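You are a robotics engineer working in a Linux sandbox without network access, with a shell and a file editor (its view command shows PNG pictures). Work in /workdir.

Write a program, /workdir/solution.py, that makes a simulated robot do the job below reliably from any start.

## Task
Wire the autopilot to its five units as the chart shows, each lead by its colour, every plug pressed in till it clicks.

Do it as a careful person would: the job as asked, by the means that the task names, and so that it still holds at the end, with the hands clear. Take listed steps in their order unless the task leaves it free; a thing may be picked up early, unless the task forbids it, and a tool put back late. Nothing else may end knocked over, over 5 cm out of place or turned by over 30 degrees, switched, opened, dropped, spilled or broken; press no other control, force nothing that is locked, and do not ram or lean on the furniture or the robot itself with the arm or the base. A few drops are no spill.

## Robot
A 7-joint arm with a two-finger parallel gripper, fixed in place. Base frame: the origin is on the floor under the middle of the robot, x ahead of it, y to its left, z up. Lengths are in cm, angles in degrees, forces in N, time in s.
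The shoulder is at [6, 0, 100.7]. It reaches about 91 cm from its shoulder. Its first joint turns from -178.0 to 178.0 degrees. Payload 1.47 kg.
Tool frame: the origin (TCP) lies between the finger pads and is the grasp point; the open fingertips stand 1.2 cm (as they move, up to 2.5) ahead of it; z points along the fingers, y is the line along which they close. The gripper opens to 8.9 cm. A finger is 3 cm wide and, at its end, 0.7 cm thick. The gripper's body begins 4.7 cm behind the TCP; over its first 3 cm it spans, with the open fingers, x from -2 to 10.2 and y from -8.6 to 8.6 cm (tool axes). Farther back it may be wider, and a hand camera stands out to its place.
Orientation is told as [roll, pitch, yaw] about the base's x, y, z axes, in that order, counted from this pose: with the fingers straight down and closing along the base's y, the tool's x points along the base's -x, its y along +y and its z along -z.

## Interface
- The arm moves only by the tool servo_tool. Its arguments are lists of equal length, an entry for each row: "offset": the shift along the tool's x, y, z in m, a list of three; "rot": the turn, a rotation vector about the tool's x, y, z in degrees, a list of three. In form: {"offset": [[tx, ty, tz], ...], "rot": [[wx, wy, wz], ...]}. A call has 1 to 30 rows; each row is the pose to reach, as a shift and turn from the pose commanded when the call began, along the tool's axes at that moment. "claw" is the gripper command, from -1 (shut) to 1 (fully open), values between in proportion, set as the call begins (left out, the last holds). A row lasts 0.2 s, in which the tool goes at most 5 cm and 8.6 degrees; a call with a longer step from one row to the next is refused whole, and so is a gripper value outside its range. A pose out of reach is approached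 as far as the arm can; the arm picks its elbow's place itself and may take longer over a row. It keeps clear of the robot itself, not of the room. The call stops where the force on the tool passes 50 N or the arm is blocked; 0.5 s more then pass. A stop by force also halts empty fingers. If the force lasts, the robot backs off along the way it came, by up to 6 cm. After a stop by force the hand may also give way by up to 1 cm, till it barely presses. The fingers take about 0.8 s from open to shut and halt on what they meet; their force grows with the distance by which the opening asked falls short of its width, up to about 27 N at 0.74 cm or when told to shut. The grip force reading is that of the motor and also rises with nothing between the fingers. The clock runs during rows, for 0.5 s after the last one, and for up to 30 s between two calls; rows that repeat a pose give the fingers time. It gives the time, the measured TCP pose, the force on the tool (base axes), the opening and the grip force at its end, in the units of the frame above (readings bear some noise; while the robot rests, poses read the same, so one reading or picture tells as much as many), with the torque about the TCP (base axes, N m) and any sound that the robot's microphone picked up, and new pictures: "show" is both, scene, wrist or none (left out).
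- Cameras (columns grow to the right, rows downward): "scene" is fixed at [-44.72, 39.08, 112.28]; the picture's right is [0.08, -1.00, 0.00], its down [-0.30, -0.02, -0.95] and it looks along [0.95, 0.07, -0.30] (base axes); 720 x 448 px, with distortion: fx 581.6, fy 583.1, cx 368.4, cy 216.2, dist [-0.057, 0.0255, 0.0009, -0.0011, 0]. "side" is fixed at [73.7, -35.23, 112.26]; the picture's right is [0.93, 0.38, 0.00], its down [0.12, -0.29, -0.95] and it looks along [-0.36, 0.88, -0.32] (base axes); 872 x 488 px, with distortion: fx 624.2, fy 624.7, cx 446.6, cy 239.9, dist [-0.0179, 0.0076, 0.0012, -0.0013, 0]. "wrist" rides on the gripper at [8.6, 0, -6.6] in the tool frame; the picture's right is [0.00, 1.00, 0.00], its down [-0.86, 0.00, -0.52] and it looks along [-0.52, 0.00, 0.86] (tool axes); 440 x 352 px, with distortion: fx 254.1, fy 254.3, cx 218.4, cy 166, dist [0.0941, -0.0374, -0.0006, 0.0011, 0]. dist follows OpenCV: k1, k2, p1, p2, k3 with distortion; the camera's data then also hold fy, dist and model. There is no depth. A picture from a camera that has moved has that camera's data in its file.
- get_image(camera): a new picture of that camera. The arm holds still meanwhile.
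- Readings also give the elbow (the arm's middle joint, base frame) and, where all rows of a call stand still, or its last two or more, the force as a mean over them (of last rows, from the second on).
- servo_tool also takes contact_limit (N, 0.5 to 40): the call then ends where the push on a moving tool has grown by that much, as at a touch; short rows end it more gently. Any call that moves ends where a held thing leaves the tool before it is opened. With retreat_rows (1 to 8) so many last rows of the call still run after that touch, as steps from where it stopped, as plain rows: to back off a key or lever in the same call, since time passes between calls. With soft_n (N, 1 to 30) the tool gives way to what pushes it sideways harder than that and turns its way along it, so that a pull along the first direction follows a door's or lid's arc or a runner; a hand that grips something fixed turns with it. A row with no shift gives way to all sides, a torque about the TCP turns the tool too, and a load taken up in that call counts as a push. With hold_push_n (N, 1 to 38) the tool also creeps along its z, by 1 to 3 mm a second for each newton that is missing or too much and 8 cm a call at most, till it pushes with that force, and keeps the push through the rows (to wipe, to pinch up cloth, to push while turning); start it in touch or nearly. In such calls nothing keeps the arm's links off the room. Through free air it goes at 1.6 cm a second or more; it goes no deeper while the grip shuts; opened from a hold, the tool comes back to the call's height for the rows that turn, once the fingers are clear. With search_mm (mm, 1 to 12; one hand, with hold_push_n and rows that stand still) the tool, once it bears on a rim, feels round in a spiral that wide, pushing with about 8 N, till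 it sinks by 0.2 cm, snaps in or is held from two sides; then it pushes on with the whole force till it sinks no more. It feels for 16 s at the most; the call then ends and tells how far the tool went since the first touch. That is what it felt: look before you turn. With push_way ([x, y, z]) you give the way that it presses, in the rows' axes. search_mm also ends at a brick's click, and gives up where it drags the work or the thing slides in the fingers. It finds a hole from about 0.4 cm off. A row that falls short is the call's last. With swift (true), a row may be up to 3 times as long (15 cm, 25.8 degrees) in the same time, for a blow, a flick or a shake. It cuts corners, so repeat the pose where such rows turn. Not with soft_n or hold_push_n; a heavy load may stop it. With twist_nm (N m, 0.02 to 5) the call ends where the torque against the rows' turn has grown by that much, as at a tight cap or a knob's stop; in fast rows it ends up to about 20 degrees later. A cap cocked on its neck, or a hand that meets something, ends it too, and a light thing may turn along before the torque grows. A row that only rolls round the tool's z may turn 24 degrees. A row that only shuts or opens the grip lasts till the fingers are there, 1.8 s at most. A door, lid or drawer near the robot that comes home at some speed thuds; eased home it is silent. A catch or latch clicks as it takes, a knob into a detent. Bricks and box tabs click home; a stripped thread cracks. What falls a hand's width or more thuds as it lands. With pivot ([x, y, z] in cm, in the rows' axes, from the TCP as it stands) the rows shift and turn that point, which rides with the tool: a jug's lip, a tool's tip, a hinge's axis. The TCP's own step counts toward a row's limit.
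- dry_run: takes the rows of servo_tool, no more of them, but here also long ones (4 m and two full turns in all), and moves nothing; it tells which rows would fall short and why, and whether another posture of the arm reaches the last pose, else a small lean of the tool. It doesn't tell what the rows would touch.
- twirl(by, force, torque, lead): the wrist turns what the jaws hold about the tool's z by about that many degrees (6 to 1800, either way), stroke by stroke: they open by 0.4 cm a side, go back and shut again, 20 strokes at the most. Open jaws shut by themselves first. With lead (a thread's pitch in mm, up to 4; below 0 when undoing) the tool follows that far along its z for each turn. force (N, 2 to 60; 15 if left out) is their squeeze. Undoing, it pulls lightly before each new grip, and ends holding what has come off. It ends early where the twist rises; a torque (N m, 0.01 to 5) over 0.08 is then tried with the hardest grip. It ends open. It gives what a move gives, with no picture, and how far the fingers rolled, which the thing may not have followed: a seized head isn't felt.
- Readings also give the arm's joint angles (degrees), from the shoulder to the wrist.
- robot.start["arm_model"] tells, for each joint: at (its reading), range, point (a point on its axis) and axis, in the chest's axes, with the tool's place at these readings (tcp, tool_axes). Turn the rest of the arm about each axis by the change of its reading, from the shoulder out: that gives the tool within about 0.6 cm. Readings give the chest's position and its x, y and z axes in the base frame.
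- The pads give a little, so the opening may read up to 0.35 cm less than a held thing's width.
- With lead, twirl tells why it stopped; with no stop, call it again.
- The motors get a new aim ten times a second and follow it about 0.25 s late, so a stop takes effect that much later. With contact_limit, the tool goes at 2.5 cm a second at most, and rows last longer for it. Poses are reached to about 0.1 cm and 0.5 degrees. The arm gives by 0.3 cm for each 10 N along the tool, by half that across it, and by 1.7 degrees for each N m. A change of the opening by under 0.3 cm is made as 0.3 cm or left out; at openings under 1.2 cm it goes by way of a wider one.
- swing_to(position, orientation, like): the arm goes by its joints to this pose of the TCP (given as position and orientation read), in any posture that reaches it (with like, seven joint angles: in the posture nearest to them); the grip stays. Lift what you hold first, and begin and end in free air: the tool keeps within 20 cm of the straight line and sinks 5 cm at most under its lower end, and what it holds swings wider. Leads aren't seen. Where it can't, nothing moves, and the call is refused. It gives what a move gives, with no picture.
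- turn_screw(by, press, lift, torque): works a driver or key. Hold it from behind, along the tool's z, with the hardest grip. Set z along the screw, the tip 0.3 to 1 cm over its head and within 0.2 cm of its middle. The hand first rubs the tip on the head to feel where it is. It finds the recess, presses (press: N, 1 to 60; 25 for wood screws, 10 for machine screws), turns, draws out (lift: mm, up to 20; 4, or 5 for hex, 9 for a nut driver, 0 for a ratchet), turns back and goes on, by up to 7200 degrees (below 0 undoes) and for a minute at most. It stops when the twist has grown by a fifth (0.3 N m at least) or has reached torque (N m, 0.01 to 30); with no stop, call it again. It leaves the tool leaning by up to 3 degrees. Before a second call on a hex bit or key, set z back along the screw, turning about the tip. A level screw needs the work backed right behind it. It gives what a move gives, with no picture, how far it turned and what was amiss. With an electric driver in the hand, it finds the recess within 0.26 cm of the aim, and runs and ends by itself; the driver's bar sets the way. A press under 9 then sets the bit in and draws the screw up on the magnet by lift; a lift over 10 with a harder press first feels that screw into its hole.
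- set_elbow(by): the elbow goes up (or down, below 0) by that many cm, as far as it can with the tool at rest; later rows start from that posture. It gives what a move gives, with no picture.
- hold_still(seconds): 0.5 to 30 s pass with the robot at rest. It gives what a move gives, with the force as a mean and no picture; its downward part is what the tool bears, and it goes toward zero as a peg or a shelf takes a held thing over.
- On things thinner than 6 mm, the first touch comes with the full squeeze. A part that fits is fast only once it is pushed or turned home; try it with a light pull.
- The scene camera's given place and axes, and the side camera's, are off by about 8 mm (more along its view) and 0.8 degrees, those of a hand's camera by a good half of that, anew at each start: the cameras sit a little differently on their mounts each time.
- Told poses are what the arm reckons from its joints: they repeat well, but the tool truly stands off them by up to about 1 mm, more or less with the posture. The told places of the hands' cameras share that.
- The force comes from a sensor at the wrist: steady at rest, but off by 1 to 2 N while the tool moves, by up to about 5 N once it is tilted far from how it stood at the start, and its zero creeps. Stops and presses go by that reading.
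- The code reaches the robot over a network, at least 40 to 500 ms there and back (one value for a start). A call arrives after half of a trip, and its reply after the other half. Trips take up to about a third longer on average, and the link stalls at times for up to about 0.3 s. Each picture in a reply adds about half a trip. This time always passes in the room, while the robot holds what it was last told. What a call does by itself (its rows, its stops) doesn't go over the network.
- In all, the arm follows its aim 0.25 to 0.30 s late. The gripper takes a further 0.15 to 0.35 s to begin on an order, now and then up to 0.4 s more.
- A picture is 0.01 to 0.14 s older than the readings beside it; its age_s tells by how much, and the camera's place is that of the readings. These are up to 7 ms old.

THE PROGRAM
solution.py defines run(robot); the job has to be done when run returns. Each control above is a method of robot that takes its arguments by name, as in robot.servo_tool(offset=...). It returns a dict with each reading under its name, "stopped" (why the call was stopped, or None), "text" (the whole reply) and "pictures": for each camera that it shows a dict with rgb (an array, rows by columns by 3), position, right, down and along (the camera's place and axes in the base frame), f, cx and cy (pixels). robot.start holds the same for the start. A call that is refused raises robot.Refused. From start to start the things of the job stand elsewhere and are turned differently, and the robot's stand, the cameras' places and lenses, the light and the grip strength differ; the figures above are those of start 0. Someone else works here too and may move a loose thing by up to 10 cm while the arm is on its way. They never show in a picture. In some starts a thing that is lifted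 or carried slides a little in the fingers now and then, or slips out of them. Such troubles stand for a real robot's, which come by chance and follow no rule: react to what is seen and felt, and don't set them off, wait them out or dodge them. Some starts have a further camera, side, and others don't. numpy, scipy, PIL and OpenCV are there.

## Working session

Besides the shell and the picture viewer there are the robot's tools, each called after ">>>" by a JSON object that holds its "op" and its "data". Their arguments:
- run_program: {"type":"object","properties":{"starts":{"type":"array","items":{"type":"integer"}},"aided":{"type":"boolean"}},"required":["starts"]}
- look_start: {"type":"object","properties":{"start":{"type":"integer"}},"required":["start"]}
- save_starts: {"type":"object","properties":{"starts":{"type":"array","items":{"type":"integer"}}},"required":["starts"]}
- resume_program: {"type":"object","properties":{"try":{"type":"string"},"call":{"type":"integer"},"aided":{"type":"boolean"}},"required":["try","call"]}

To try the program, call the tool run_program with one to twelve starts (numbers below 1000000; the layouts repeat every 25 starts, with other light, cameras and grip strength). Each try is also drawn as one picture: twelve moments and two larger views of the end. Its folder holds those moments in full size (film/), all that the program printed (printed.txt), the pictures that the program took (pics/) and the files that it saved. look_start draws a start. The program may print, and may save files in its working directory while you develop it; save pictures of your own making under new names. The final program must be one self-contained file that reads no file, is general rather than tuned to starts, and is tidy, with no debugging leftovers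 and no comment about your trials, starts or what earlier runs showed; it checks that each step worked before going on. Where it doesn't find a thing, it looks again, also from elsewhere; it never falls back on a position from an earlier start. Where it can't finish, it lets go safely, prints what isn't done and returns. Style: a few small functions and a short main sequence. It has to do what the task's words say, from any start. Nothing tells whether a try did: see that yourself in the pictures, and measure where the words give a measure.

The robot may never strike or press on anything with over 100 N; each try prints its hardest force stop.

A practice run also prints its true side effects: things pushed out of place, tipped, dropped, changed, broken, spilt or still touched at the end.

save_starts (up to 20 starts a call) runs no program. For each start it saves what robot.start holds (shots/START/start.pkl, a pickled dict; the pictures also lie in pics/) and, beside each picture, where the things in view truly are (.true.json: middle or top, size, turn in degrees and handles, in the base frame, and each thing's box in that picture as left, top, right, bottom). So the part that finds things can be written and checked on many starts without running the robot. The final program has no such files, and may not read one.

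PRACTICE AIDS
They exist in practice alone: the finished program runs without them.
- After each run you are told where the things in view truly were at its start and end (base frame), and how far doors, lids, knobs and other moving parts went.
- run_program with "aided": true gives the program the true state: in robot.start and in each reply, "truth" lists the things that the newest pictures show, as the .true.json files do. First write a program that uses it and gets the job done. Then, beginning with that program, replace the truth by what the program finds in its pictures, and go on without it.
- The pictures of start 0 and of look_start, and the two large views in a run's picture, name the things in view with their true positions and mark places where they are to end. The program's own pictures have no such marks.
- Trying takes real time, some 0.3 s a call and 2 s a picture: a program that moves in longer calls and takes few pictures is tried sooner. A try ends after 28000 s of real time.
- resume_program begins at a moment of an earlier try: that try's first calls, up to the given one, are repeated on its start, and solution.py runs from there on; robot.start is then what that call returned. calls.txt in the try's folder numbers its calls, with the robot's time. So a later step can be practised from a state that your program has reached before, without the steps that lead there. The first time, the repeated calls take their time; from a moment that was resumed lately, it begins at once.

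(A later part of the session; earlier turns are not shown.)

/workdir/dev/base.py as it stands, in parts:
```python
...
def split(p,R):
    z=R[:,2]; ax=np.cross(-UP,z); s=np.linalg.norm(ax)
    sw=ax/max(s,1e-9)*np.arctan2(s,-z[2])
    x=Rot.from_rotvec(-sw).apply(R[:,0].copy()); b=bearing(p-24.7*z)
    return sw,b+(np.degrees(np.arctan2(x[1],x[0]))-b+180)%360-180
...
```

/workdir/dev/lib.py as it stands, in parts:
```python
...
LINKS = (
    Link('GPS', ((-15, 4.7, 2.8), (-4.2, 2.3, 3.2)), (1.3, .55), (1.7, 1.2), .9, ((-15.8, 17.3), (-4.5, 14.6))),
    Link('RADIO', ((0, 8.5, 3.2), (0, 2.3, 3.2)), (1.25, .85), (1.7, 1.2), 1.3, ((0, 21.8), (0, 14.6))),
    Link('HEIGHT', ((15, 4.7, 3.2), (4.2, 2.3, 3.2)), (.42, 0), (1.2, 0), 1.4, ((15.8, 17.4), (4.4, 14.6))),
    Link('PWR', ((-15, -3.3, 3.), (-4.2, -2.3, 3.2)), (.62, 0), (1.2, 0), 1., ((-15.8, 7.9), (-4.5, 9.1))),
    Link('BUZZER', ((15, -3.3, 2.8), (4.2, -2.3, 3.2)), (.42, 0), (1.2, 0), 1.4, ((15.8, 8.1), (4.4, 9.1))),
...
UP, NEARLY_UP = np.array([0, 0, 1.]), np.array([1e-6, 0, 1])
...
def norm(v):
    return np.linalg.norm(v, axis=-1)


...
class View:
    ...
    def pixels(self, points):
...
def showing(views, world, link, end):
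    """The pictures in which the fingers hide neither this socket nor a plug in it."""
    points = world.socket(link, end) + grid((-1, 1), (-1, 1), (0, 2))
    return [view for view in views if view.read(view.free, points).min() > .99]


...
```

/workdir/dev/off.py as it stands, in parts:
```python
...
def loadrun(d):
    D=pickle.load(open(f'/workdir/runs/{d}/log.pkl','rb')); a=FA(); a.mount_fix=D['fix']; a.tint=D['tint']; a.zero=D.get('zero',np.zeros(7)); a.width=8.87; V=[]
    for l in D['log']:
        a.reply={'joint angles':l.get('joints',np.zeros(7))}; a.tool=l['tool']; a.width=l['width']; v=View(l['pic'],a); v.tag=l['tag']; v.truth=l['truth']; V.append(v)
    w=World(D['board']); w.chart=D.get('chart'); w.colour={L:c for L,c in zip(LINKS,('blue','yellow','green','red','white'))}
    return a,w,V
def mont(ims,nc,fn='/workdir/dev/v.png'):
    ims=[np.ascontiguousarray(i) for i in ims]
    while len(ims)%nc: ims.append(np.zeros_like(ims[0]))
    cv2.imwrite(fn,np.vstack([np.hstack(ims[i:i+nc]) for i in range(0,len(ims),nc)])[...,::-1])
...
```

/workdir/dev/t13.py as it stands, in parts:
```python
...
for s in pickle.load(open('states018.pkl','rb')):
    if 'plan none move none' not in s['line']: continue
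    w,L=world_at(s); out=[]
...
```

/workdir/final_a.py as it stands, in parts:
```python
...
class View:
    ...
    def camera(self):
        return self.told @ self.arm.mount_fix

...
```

View /workdir/dev/v.png

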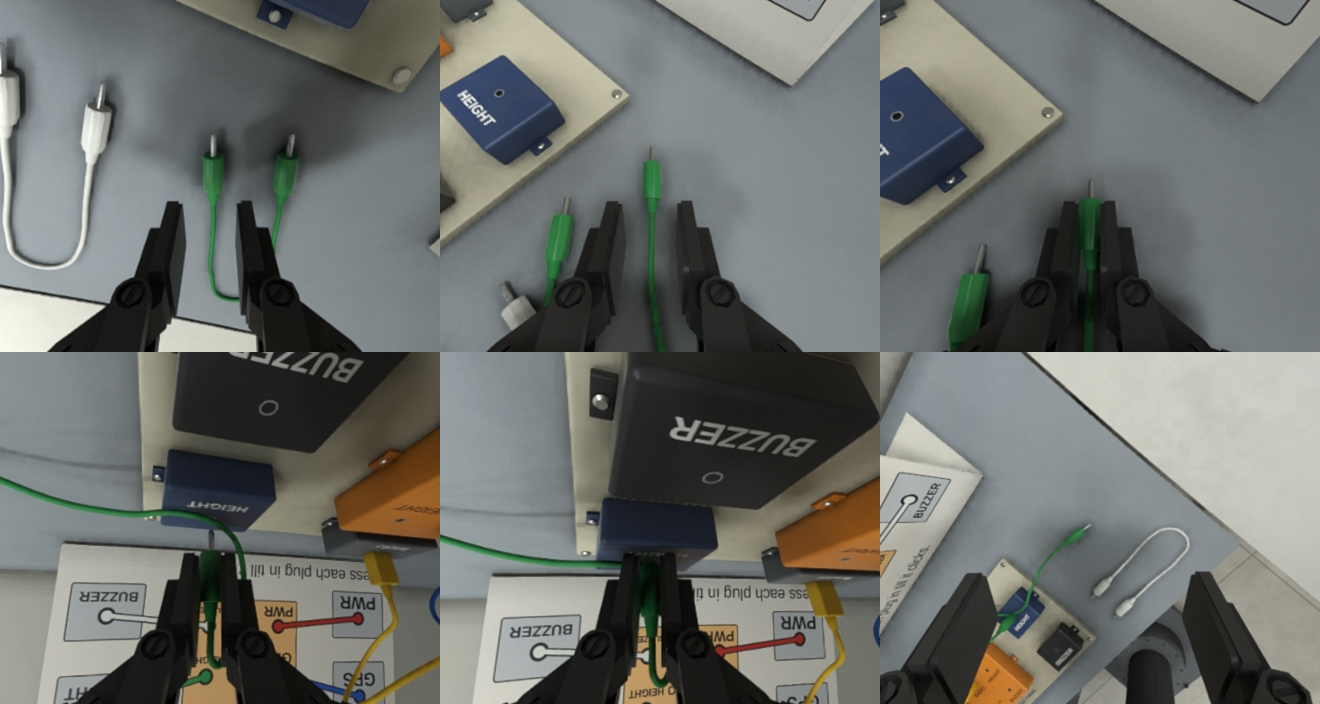

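```bash
cd /workdir && grep -E "^yellow|^blue|TROUBLE|HEARD|UNPLUG|UNSEAT|NOPLUG|TEASE|FORCE|LIFT|lifts|rise|failed" runs/055_start348/dbg.txt | sed -E 's/ move none//; s/TROUBLE //; s/; the commanded.*//; s/ g[0-9]+ / /; s/ b-?[01] / /; s/ t [0-9.]+//; s/ rest\[[^]]*\] y-?[0-9]+//; s/ plan//' | cut -c1-100 | awk '{printf "%s |", $0} NR%3==0{print ""}' | sed -E 's/ +/ /g'
```

```text
yellow 0 c38 a28A w1.7 at[-17 19] y-34 dip0 roll-0 n 26 |yellow 1 none move c11 a0A w1.2 at[-2 1] y-80 dip0 roll0 n 33 |yellow 1 c5 a28A w1.2 at[2 0] y-58 dip0 roll0 n 39 |
blue 0 c16 a60B w1.7 at[-28 6] y9 dip0 roll0 n 46 |blue 1 c55 a23A w1.7 at[-25 19] y150 dip-0 roll0 move c9 g7 a20B b-1 w1.7 at[-25 19] y150 dip-0 ro |blue 1 c21 a55B w1.7 at[-31 14] y173 dip1 roll-36 n 59 |
 LIFTED 10 5/0.06 b1 8/0.20 5/0.02 g1 7/0.04 r0 5/0.04 r1 7/0.04 w0 5/-0.00 w1 7/-0.02 y0 6/0.08 y1 | UNPLUG blue 1 |blue 1 c5 a50B w1.2 at[-4 2] y0 dip90 roll0 n 122 |
 HEARD pop 1664.5 | failed true[-0.53 0.3 0.66] tilt 8 vs 0 | the plug did not click |
 HEARD pop 1696.5 | HEARD pop 1698.3 | UNSEATED y1 4 |
 UNSEATED y0 4 | NOPLUG |blue 1 c6 a60B w1.7 at[-4 2] y0 dip90 roll0 n 149 |
 the grip missed the plug |blue 1 none move c14 a0B w1.2 at[-28 13] y145 dip-0 roll-0 n 162 | the plug is not where it was seen |
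blue 1 none move c16 a-20B w1.2 at[-27 13] y144 dip-0 roll-0 n 171 | the plug is not where it was seen | UNPLUG blue 0 |
blue 0 c18 a28A w1.2 at[-15 5] y0 dip90 roll0 n 172 | HEARD pop 2166.6 |blue 1 c37 a43A w1.7 at[-22 -1] y161 dip55 roll17 n 178 |
 the grip missed the plug |blue 1 c33 a60B w1.7 at[-22 1] y134 dip31 roll-2 n 183 | something is in the way of the fingers |
blue 1 c42 a55B w1.7 at[-22 1] y133 dip31 roll-1 n 189 | something is in the way of the fingers | UNPLUG blue 0 |
blue 0 c21 a14A w1.2 at[-15 5] y0 dip90 roll0 n 191 | HEARD pop 2477.2 | the arm was stopped: the held thing left the tool |
blue 0 c33 a19A w1.2 at[-21 6] y-26 dip-0 roll0 n 196 | failed true[ 0.35 -0. 0.03] tilt 11 vs 1 | the plug did not click |
blue 0 c21 a43A w1.2 at[-22 5] y-46 dip0 roll0 n 204 | the plug is not where it was seen |blue 0 c25 a28A w1.2 at[-22 5] y-46 dip0 roll0 n 209 |
blue 1 none move c6 a-40A w1.2 at[-21 8] y-157 dip18 roll-9 n 216 |blue 1 c24 a35A w1.2 at[-27 1] y-127 dip0 roll-0 n 222 | lifts 10 5/0.08 b1 8/0.08 5/0.16 g1 7/0.02 r0 5/0.02 r1 7/0.04 w0 5/-0.00 w1 7/-0.02 [] |
yellow 0 none move c6 a-20A w1.7 at[-33 17] y171 dip0 roll0 n 243 |yellow 0 c69 a43A w1.7 at[-31 15] y172 dip-0 roll-0 move c6 g5 a-20B b-0 w1.7 at[-31 15] y172 dip- |yellow 0 c66 a45B w1.7 at[-31 15] y171 dip-0 roll-0 n 255 |
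yellow 1 none n 266 | the plug is out of reach |yellow 1 none move c58 a10B w1.2 at[ 2 -5] y176 dip3 roll-24 n 270 |
 the grip missed the plug |yellow 1 none n 276 | the plug is out of reach |
 UNPLUG yellow 0 |yellow 0 c31 a50B w1.7 at[0 9] y0 dip90 roll0 n 276 | HEARD pop 3685.3 |
 failed true[-2.19 4.26 -0.08] tilt 97 vs 0 | the plug did not click |yellow 0 none move c13 a20A w1.7 at[-5 9] y31 dip0 roll0 n 283 |
yellow 0 c38 a60B w1.7 at[-22 14] y33 dip0 roll0 n 289 |yellow 1 none move c46 a15B w1.2 at[-2 -6] y-175 dip14 roll-35 n 296 | the grip missed the plug |
yellow 1 none move c53 a30B w1.2 at[-3 -6] y174 dip14 roll-29 n 302 | the grip missed the plug |yellow 1 none move c53 a10A w1.2 at[-4 -6] y170 dip9 roll-34 n 308 |
 something is in the way of the fingers | UNPLUG yellow 0 |yellow 0 c31 a50B w1.7 at[0 9] y0 dip90 roll0 n 310 |
 HEARD pop 4238.7 |yellow 1 none move c44 a10A w1.2 at[-1 -6] y175 dip12 roll-34 n 316 | something is in the way of the fingers |
yellow 1 none move c47 a35A w1.2 at[-1 -6] y175 dip13 roll-39 n 322 | the grip missed the plug |yellow 1 none move c51 a30A w1.2 at[-3 -6] y165 dip8 roll-36 n 328 |
 FORCE at 50 N (the 4488.9 [-1. -8. 4.] | the grip missed the plug | FORCE l passed its l 4490.9 [-1. -8. 4.] |
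 UNPLUG yellow 0 |yellow 0 c31 a50B w1.7 at[0 9] y0 dip90 roll0 n 330 | HEARD pop 4537.3 |
 failed true[-0.09 0. 0.16] tilt 5 vs 1 | the plug did not click | lifts 10 5/0.10 b1 8/0.08 5/-0.00 g1 7/0.02 r0 5/0.06 r1 7/0.06 w0 5/-0.00 w1 7/0.02 [] |
yellow 0 c31 a55B w1.7 at[0 9] y-108 dip47 roll17 n 347 | the grip missed the plug |yellow 0 c43 a43A w1.7 at[-2 1] y145 dip0 roll0 move c11 g4 a20B b-1 w1.7 at[1 9] y-114 dip1 roll2 |
 HEARD pop 4887.0 |yellow 0 c41 a55B w1.7 at[-24 5] y-29 dip-0 roll0 n 359 |yellow 1 none move c39 a35B w1.7 at[-1 -8] y-148 dip26 roll25 n 366 |
yellow 1 c12 a60B w1.7 at[-2 6] y172 dip74 roll5 n 372 | LIFTED 10 5/0.24 b1 8/0.08 5/0.02 g1 7/0.06 r0 5/0.06 r1 7/0.06 w0 5/0.02 w1 7/-0.00 y0 6/0.08 y1 |
```

```bash
cd /workdir/dev && cat > t52.py <<'E'
from off import *
import sys
ims=[]
for arg in sys.argv[1:]:
    d,li,end,n=arg.split(':'); L=LINKS[int(li)]; end=int(end)
    a,w,V=loadrun(d); vs=[v for v in V if v.tag=='inspect']; n=int(n); vs=vs[-10:] if n<0 else vs[10*n:10*n+10]
    home=w.home(L,end); near=[v for v in showing(vs,w,L,end) if norm(v.camera[:3,3]-home[:3,3])<36]
    row=[]
    for v in near[:7]:
        u=v.pixels(home[:3,3]+UP).astype(int); h=25
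        im=cv2.resize(np.pad(v.rgb,((h,h),(h,h),(0,0)))[u[1]:u[1]+2*h,u[0]:u[0]+2*h],None,fx=4,fy=4,interpolation=cv2.INTER_CUBIC)
        row.append(im)
    while len(row)<7: row.append(np.zeros_like(row[0]))
    ims+=row
mont(ims,7)
E
python3 t52.py 055_start327:4:0:0 055_start341:4:1:0 054_start319:4:1:0 055_start348:0:1:0 055_start348:0:0:-1; grep -E "LIFTED" ../runs/055_start346/dbg.txt; grep -A9 "^white 0" ../runs/055_start327/dbg.txt | grep -E "white|felt|press" | cut -c1-120;  grep -A9 -m1 "^white 1" ../runs/055_start341/dbg.txt | grep -E "white|felt|press" | cut -c1-120
```

```text
  LIFTED 10 b1 8/0.04 g0 5/-0.02 g1 7/-0.02 r0 5/0.24 r1 7/0.02 w0 5/0.02 w1 7/-0.04 y0 5/0.02 y1 10/-0.04 ['r0']
white 0 plan c6 g1 a14A b-1 w1.2 at[29  3] y-166 dip-11 roll-0 rest[31  6] y-44 move none t 1066.2 n 88
   felt [-0.51 -0.95]
   press 22 True [ 0.04  0.05 -0.71] -0.25
white 1 plan c12 g1 a19A b1 w1.2 at[27  3] y-15 dip9 roll0 move none t 1169.5 n 95
white 1 plan c5 g0 a14A b1 w1.2 at[29 10] y20 dip0 roll0 move none t 1946.2 n 134
   felt [-0.12 -0.96]
   press 22 False [-0.02 -0.11 -0.49] -0.07
   press 25 True [ 0.04 -0.02 -0.37] -0.19
```

View /workdir/dev/v.png

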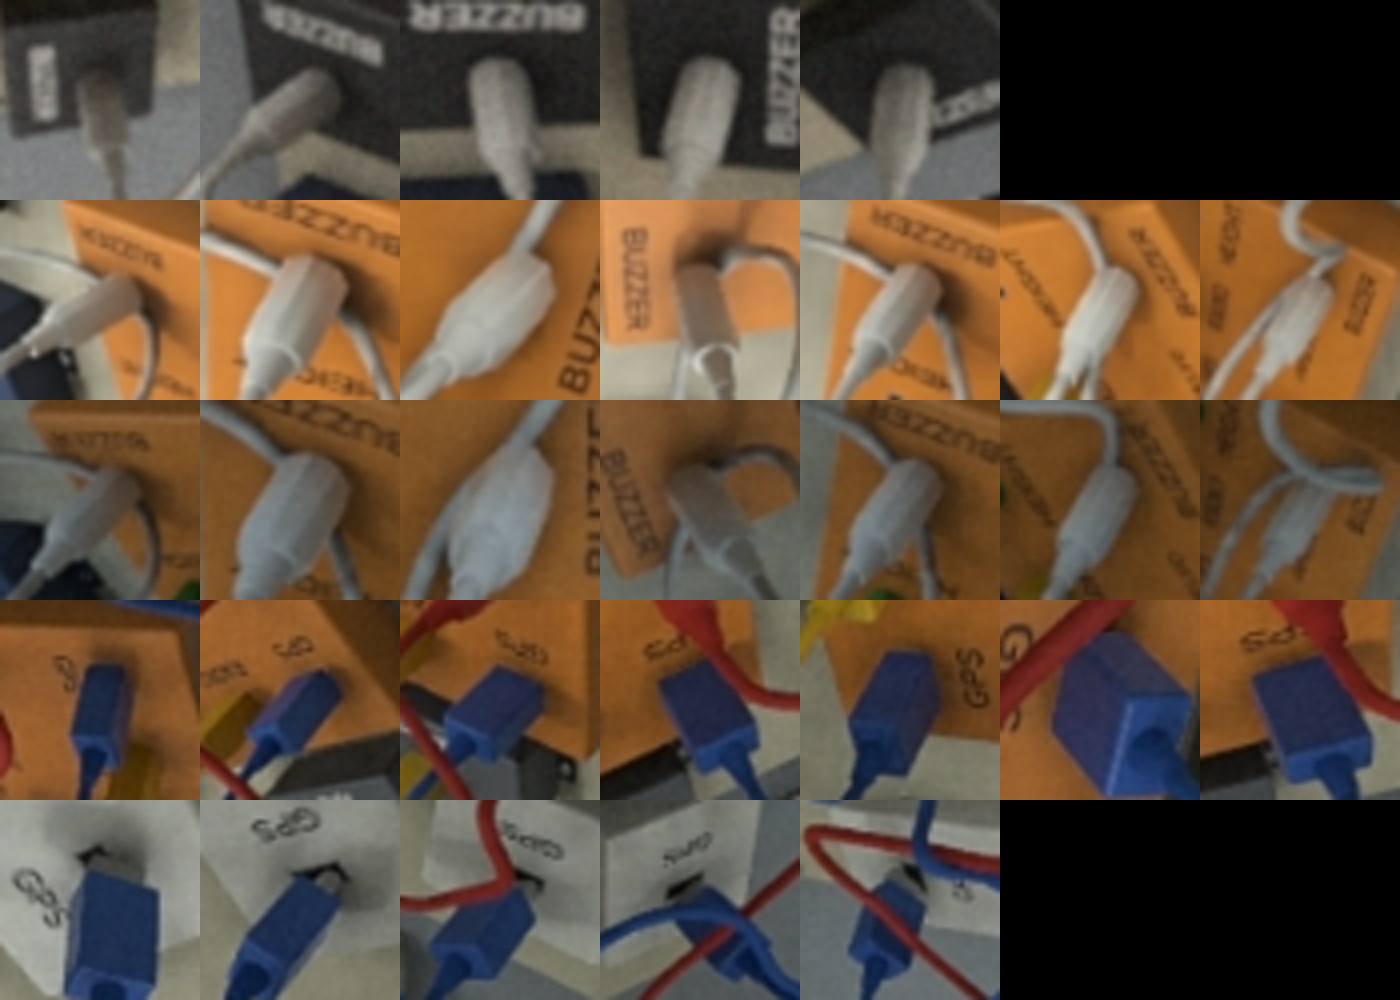

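```bash
cd /workdir && wc -l src/*.py && cp -r src src_bak_1700 && cat src/a_base.py src/b_kin.py src/c_world.py
```

```text
  119 src/a_base.py
  128 src/b_kin.py
  130 src/c_world.py
  127 src/d_arm.py
  229 src/e_see.py
  249 src/f_leads.py
  298 src/g_plan.py
  363 src/h_act.py
 1643 total
"""Wires the autopilot to its five units: looks, picks up each plug and presses it in till it clicks.

Lengths are in cm and angles in degrees. Poses are 4 x 4 matrices in the base frame.
The board's frame lies on the table under the autopilot, x to the right, y away from the robot.
A plug's frame lies in its front face, z along the pin, y along the wide side.
"""
from collections import namedtuple
from contextlib import suppress
from functools import cached_property
from itertools import product

import cv2
import numpy as np
from scipy import ndimage
from scipy.optimize import least_squares, linear_sum_assignment
from scipy.spatial import cKDTree
from scipy.spatial.transform import Rotation
from scipy.special import ndtr
import pickle, time  #D
np.set_printoptions(precision=2, suppress=True, linewidth=200)  #D
LOG = []  #D
import builtins  #D
def print(*a, **k):  #D
    with open('dbg.txt', 'a') as f: builtins.print(*a, file=f, **k)  #D

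# ---------------------------------------------------------------- the parts

# sockets: the unit's and the autopilot's; hole and body: width, and thickness or 0 if round;
# line: the ends of the lead's line on the chart.
Link = namedtuple('Link', 'name sockets hole body pin line')
LINKS = (
    Link('GPS', ((-15, 4.7, 2.8), (-4.2, 2.3, 3.2)), (1.3, .55), (1.7, 1.2), .9, ((-15.8, 17.3), (-4.5, 14.6))),
    Link('RADIO', ((0, 8.5, 3.2), (0, 2.3, 3.2)), (1.25, .85), (1.7, 1.2), 1.3, ((0, 21.8), (0, 14.6))),
    Link('HEIGHT', ((15, 4.7, 3.2), (4.2, 2.3, 3.2)), (.42, 0), (1.2, 0), 1.4, ((15.8, 17.4), (4.4, 14.6))),
    Link('PWR', ((-15, -3.3, 3.), (-4.2, -2.3, 3.2)), (.62, 0), (1.2, 0), 1., ((-15.8, 7.9), (-4.5, 9.1))),
    Link('BUZZER', ((15, -3.3, 2.8), (4.2, -2.3, 3.2)), (.42, 0), (1.2, 0), 1.4, ((15.8, 8.1), (4.4, 9.1))),
)
# The plate, the autopilot and the units: x from, x to, y from, y to, height.
CASES = ((-19.2, 19.2, -7, 11.8, .6), (-6.3, 6.3, -4.5, 4.6, 3.2), (-3.7, 3.7, 6.2, 10, 3.2),
         (-17.8, -12.2, 1.4, 7.2, 2.8), (12.2, 17.8, 1.9, 6.8, 3.2),
         (-17.8, -12.2, -5.8, -1.2, 3.), (12.2, 17.8, -5.8, -1.4, 2.8))
PALE_CASE = CASES[3]
BODY, RELIEF = 2.6, .9
CHART_WIDTH, CHART_HEIGHT, CHART_LEAN = 42, 30.5, 18
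BENCH_HEIGHT = 73
WALL = 37  # how far behind the autopilot the bench ends
REGION = 22  # half the width of what one survey takes in
FACE_CLEAR = .3  # how far the pads stay behind a plug's face
APPROACH, HOVER = 4, .9  # the last straight way to a plug, and of a pin to its socket
SEATED, ASKEW = .19, 9.5  # a plug that shows higher than this over its socket, or leans more, is not home
RELEASE = 1.3  # how far the jaws open to let go
DRAG = .25  # the share by which a plug that is set down gets drawn in by its cord
TETHER = 20  # how much of a lead's cord may be drawn out
ARCH = 11.5  # how far a cord may stand off its seated plugs, on average
STANDING = -.75  # a plug whose pin points down more steeply than this stands
LEVEL = np.array([2000, .3, 3, .3, 2000, 2000])  # how firmly a fit holds a level plug's shifts and turns
# Shares of red, green and blue, with the plate's beige taken as grey.
CHROMA = {'red': (.57, .21, .22), 'yellow': (.448, .404, .148), 'green': (.21, .475, .315),
          'blue': (.17, .275, .555), 'white': (.31, .325, .365), 'paper orange': (.43, .335, .235)}
COLOURS = ('red', 'yellow', 'green', 'blue', 'white')
UP, NEARLY_UP = np.array([0, 0, 1.]), np.array([1e-6, 0, 1])


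class Trouble(Exception):
    """A step did not work."""


class OutOfReach(Trouble):
    """The hand cannot get at a plug."""


# ---------------------------------------------------------------- poses

def unit(v):
    return v / np.linalg.norm(v, axis=-1, keepdims=True)


def norm(v):
    return np.linalg.norm(v, axis=-1)


def heading(angle):
    return np.array([np.cos(np.radians(angle)), np.sin(np.radians(angle)), 0])


def pose(place=(0, 0, 0), axes=np.eye(3)):
    out = np.eye(4)
    out[:3, :3], out[:3, 3] = axes, place
    return out


def turn(x=0, y=0, z=0):
    return pose(axes=Rotation.from_rotvec([x, y, z], degrees=True).as_matrix())


def aimed(place, z, x):
    """The pose at place with this z axis and its x axis as near to x as can be."""
    z = unit(np.asarray(z, float))
    y = unit(np.cross(z, x))
    return pose(place, np.c_[np.cross(y, z), y, z])


def raised(frame, height):
    return pose(UP * height) @ frame


def carry(frame, points):
    """Points given in a frame, or in each of a stack of frames, seen from outside."""
    points = np.asarray(points, float)
    if frame.ndim == 2:
        return points @ frame[:3, :3].T + frame[:3, 3]
    return points @ np.swapaxes(frame[:, :3, :3], 1, 2) + frame[:, None, :3, 3]


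def grid(*axes):
    return np.stack(np.meshgrid(*axes, indexing='ij'), -1).reshape(-1, len(axes)).astype(float)


inv = np.linalg.inv


# ---------------------------------------------------------------- the arm's build

SHOULDER, MAST = np.array([6, 0, 100.7]), np.array([-10, 17.])
UPPER, FORE, HAND = np.array([5.25, 0, 29.3]), np.array([-7.75, 0, 34.25]), np.array([-7.6, 0, 24.7])
LOW, HIGH = np.array([-175, -116, -175, -3, -175, -95, -175]), np.array([175, 118, 175, 181, 175, 178, 175])
JOINT_WEIGHT = np.array([.6, 1.5, .6, 1.5, .7, 1, .5])
DOWN = turn(y=180)
MOUNT = aimed((8.6, 0, -6.6), (-.517, 0, .856), (0, 1, 0))
TIP, WIDE = 2.5, 8.87
# The hand's bulk behind the fingers, as balls: x, y, z, radius.
BULK = np.array([(0, y, z, r) for y in (-2.4, 0, 2.4) for z, r in ((-7.5, 2.9), (-10.5, 3.5), (-13.5, 3.7))]
                + [(-4.2, y, z, 1.9) for y in (-1.5, 1.5) for z in (-9.2, -11.3)]
                + [(9.1, 0, -8.5, 2.1), (6.3, 0, -10.8, 1.2), (0, 0, -18, 5), (0, 0, -24, 6)])
# One finger with its levers, y counted from the pad.
FINGER = np.array([(x, y, z, 0) for x in (-1.5, -.5, .5, 1.5) for y in (0, .7) for z in (TIP, 1.7, .8, -.4, -1.7)]
                  + [(x, 1.25, z, 0) for x in (-.85, .85) for z in (1.5, .3, -.9)]
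                  + [(0, .8, -2.3, 1.4), (0, 2.3, -3.4, 1.5), (0, 3.6, -4.3, 1.6), (0, 3.2, -6.3, 1.6)])


def finger(width, side):
    return (FINGER + [0, width / 2, -1.3 * excess((width - 2) / (WIDE - 2)), 0]) * [1, side, 1, 1]


def hand_balls(width):
    return np.vstack([finger(width, 1), finger(width, -1), BULK])


def spin(angles, axis):
    return Rotation.from_rotvec(np.outer(angles, np.eye(3)[axis])).as_matrix()


def forward(postures):
    """The tool's poses, the elbows and the wrists of a stack of postures."""
    q = np.radians(np.atleast_2d(postures)).T
    upper = spin(q[0], 2) @ spin(q[1], 1) @ spin(q[2], 2)
    fore = upper @ spin(q[3], 1)
    hand = fore @ spin(q[4], 2) @ spin(q[5], 1)
    elbow = SHOULDER + upper @ UPPER
    wrist = elbow + fore @ FORE
    tools = np.tile(np.eye(4), (len(hand), 1, 1))
    tools[:, :3, :3], tools[:, :3, 3] = hand @ spin(q[6] + np.pi, 2), wrist + hand @ HAND
    return tools, elbow, wrist


def straying(run):
    """How far one swing from a run's first posture to its last takes fingertips or camera off the run's way."""
    def marks(postures):
        return carry(forward(postures)[0], [(0, 0, TIP), (8, 0, -8)])

    way = marks(run)
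    way = np.vstack([np.linspace(a, b, 3, endpoint=False) for a, b in zip(way, way[1:])])
    return norm(marks(np.linspace(run[0], run[-1], len(way), endpoint=False)) - way).max()


def inverse(tool):
    """The postures that reach a pose, found in closed form for each angle of the last joint."""
    q7 = np.radians(np.arange(-170, 170.1, 2.5))
    hand = tool[:3, :3] @ spin(-q7 - np.pi, 2)
    reach = tool[:3, 3] - hand @ HAND - SHOULDER
    bend = (norm(reach) ** 2 - UPPER @ UPPER - FORE @ FORE) / (2 * norm(UPPER) * norm(FORE))
    q7, hand, reach, bend = (v[abs(bend) < 1] for v in (q7, hand, reach, bend))
    if not len(q7):
        return np.zeros((0, 7))
    q4 = np.arccos(bend) + np.arctan2(UPPER[0], UPPER[2]) - np.arctan2(FORE[0], FORE[2])
    elbow = spin(q4, 1)
    w, w0 = unit(reach), unit(UPPER + elbow @ FORE)
    n0 = np.cross([0, 1., 0], w0)
    along = (hand[:, :, 1] * w).sum(1)
    across = hand[:, :, 1] - along[:, None] * w + 1e-9
    cos = -(elbow[:, :, 2] * w0).sum(1) * along / ((elbow[:, :, 2] * n0).sum(1) * norm(across))
    sin = np.sqrt(np.maximum(1 - cos ** 2, 0))
    found = []
    for swivel, flip in product((1, -1), (1, -1)):
        n = cos[:, None] * unit(across) + swivel * sin[:, None] * np.cross(w, unit(across))
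        upper = np.stack([n, np.cross(w, n), w], -1) @ np.stack([n0, np.cross(w0, n0), w0], -2)
        rest = np.swapaxes(upper @ elbow, 1, 2) @ hand
        found.append(np.c_[np.arctan2(flip * upper[:, 1, 2], flip * upper[:, 0, 2]),
                           flip * np.arccos(np.clip(upper[:, 2, 2], -1, 1)),
                           np.arctan2(flip * upper[:, 2, 1], -flip * upper[:, 2, 0]), q4,
                           np.arctan2(-rest[:, 0, 1], rest[:, 1, 1]),
                           np.arctan2(-rest[:, 2, 0], rest[:, 2, 2]), q7][abs(cos) < 1])
    found = np.degrees(np.vstack(found))
    return found[((found > LOW + 4) & (found < HIGH - 4)).all(1)]


def excess(value):
    return np.maximum(value, 0) ** 2


def strain(postures):
    """How awkward postures are: near the mast, the robot's own body or a joint's end, or with a low elbow."""
    q = np.atleast_2d(postures)
    _, elbow, wrist = forward(q)
    upper_end = SHOULDER + spin(np.radians(q[:, 0]), 2) @ spin(np.radians(q[:, 1]), 1) @ UP * UPPER[2]
    mast = np.min([norm(p[:, :2] - MAST) for p in (upper_end, elbow, (elbow + wrist) / 2, wrist)], 0)
    return (.3 * excess(17 - mast) + .03 * excess(116 - elbow[:, 2]) + .1 * excess(88 - wrist[:, 2])
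            + .03 * excess(q[:, 3] - 150) + .02 * excess(38 - q[:, 3]) + .004 * excess(15 - abs(q[:, 5]))
            + .01 * excess(abs(q[:, [0, 4, 6]]) - [140, 150, 155]).sum(1) + .001 * excess(abs(q[:, 2]) - 55)
            + .02 * excess(-70 - q[:, 5]) + .02 * excess(q[:, 5] - 140) + .0005 * excess(abs(q[:, 4]) - 80))


def lean_and_twist(tool):
    """A pose's turn, split into the lean of the fingers and the heading of the camera's side."""
    z = tool[:3, 2]
    axis = np.cross(z, UP) + 1e-12
    lean = unit(axis) * np.arctan2(norm(axis), -z[2])
    x = Rotation.from_rotvec(-lean).as_matrix() @ tool[:3, 0]
    return lean, np.degrees(np.arctan2(x[1], x[0]))


def between(first, last, long_way=False):
    """Closely spaced poses from one pose to another, twisting the short or the long way round."""
    (lean0, twist0), (lean1, twist1) = lean_and_twist(first), lean_and_twist(last)
    twist = (twist1 - twist0 + 180) % 360 - 180
    twist -= 360 * np.sign(twist) * long_way
    shift = last[:3, 3] - first[:3, 3]
    steps = int(max(norm(shift) / 2.5, np.hypot(np.degrees(norm(lean1 - lean0)), twist) / 7.5)) + 1
    return [pose(first[:3, 3] + f * shift, Rotation.from_rotvec(lean0 + f * (lean1 - lean0)).as_matrix())
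            @ turn(z=twist0 + f * twist - 180) @ DOWN for f in np.arange(1, steps + 1) / steps]


def through(stops, long_way=False):
    """Closely spaced poses through several stops; the largest twist may go the long way round."""
    legs = list(zip(stops, stops[1:]))
    main = np.argmax([abs((lean_and_twist(a)[1] - lean_and_twist(b)[1] + 180) % 360 - 180) for a, b in legs])
    return [tool for index, leg in enumerate(legs) for tool in between(*leg, long_way and index == main)]


# ---------------------------------------------------------------- what is known of the room

class World:
    """The board, the chart, the seated plugs and the leads, as last seen."""

    def __init__(self, board):
        self.board, self.chart = board, None
        self.front = np.degrees(np.arctan2(-board[1, 1], -board[0, 1]))
        self.colour = {}
        self.seated = set()
        self.leads = {link: np.zeros((0, 3)) for link in LINKS}
        self.loose = {link: [] for link in LINKS}
        self.expected, self.failed = {}, []

    def socket(self, link, end):
        return carry(self.board, link.sockets[end])

    def home(self, link, end, lean=0):
        """A plug's pose in its socket."""
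        return aimed(self.socket(link, end), -UP, heading(self.front + lean))

    def seats(self, link):
        return [self.home(link, end) for end in (0, 1) if (link, end) in self.seated]

    def open_end(self, link):
        return next((end for end in (0, 1) if (link, end) not in self.seated), None)

    def unfinished(self):
        return [link for link in LINKS if self.open_end(link) is not None]

    def loose_places(self, link):
        """Where the lead's loose plugs were seen, and where one should lie."""
        return [plug[:3, 3] for plug in self.loose[link]] + [self.expected.get(link, self.board[:3, 3])]

    def height(self, points):
        return points[..., 2] - self.board[2, 3]

    def ground(self, points):
        """The height of the top that lies under each point: the table's, the plate's or a case's."""
        x, y, _ = np.moveaxis(carry(inv(self.board), points), -1, 0)
        return np.max([top * ((x0 < x) & (x < x1) & (y0 < y) & (y < y1)) for x0, x1, y0, y1, top in CASES], 0)

    def solids(self):
        """Boxes, each as the pose of its middle and its half sizes."""
        boxes = [(self.board @ pose(((x0 + x1) / 2, (y0 + y1) / 2, 0)), ((x1 - x0) / 2, (y1 - y0) / 2, top))
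                 for x0, x1, y0, y1, top in CASES]
        boxes += [(self.board @ pose(link.sockets[end]), (link.body[0] / 2, .6, BODY + RELIEF))
                  for link, end in self.seated]
        boxes.append((self.board @ pose((0, WALL + 50, 0)), (200, 50, 200)))
        if self.chart is None:
            return boxes + [(self.board @ pose((0, 36, 0)), (40, 20, CHART_HEIGHT))]
        return boxes + [(self.chart @ pose((0, 8, CHART_HEIGHT / 2)), (CHART_WIDTH / 2, 8, CHART_HEIGHT / 2))]

    def gap(self, points):
        """The distance from points to the nearest solid thing on the table."""
        gaps = []
        for frame, half in self.solids():
            out = abs(carry(inv(frame), points)) - half
            gaps.append(norm(np.maximum(out, 0)) + np.minimum(out.max(-1), 0))
        return np.min(gaps, 0)

    def room(self, points):
        return np.minimum(self.gap(points), self.height(points))

    def hand_room(self, tools, width):
        """The least room round the hand at each pose, short of the margin that its bulk needs."""
        balls = hand_balls(width)
        points = carry(np.reshape(tools, (-1, 4, 4)), balls[:, :3])
        return (self.room(points) - balls[:, 3] - .5 * (balls[:, 3] > 0)).min(1)

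    def arm_room(self, postures):
        """The least room round the forearm in each posture."""
        _, elbow, wrist = forward(postures)
        points = np.stack([elbow + f * (wrist - elbow) for f in (.3, .65, 1)], 1)
        return self.room(points).min(1) - 8

    def ease(self, tool):
        """The strain of the best posture for a pose."""
        options = inverse(tool)
        return (strain(options) + excess(1 - self.arm_room(options))).min() if len(options) else np.inf

    def cords(self, but=None):
        return np.vstack([points for link, points in self.leads.items() if link is not but])

    def loop_room(self, postures):
        """How far the hand stays, in each posture, out of the space in which seated plugs' cords may arch."""
        balls = hand_balls(WIDE)[::3]
        points, rooms = carry(forward(postures)[0], balls[:, :3]), [np.full(len(postures), ARCH)]
        for link in LINKS:
            if tails := [carry(seat, -UP * (BODY + RELIEF)) for seat in self.seats(link)]:
                rooms.append((np.mean([norm(points - tail) for tail in tails], 0) - balls[:, 3]).min(1) - ARCH)
        return np.min(rooms, 0)

    def lofty(self, postures, floor):
        """Whether each posture is clear of everything, with the whole hand this high over the table."""
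        tools, balls = forward(postures)[0], hand_balls(WIDE)[::3]
        points = carry(tools, balls[:, :3])
        low = (self.height(points) - balls[:, 3]).min(1)
        room = (cKDTree(np.vstack([self.cords(), -UP])).query(points)[0] - balls[:, 3]).min(1)
        return (low > floor) & (np.minimum(self.hand_room(tools, WIDE), room) > 2) & (self.arm_room(postures) > 1)


def postures_along(world, tools, start=None):
    """The easiest run of postures through the poses and its cost, or None."""
    last, cost, trail = None if start is None else start[None], np.zeros(1), []
    for tool in tools:
        options = inverse(tool)
        if not len(options):
            return None
        load = strain(options) + excess(1 - world.arm_room(options))
        keep = load < load.min() + 25
        options, load = options[keep], load[keep]
        if last is None:
            links, cost = np.zeros(len(options), int), load
        else:
            steps = .006 * (((options[:, None] - last) * JOINT_WEIGHT) ** 2).sum(2) + cost
            links, cost = steps.argmin(1), steps.min(1) + .2 * load
        trail.append((options, links))
        last = options
    cost += load
    run, index = [], cost.argmin()
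    for options, links in trail[::-1]:
        run.insert(0, options[index])
        index = links[index]
    run = np.array(run if start is None else [start] + run)
    if any(straying(step) > 2 for step in np.stack([run[:-1], run[1:]], 1)) or world.arm_room(run).min() < -1:
        return None
    return run[-len(tools):], cost.min()
```

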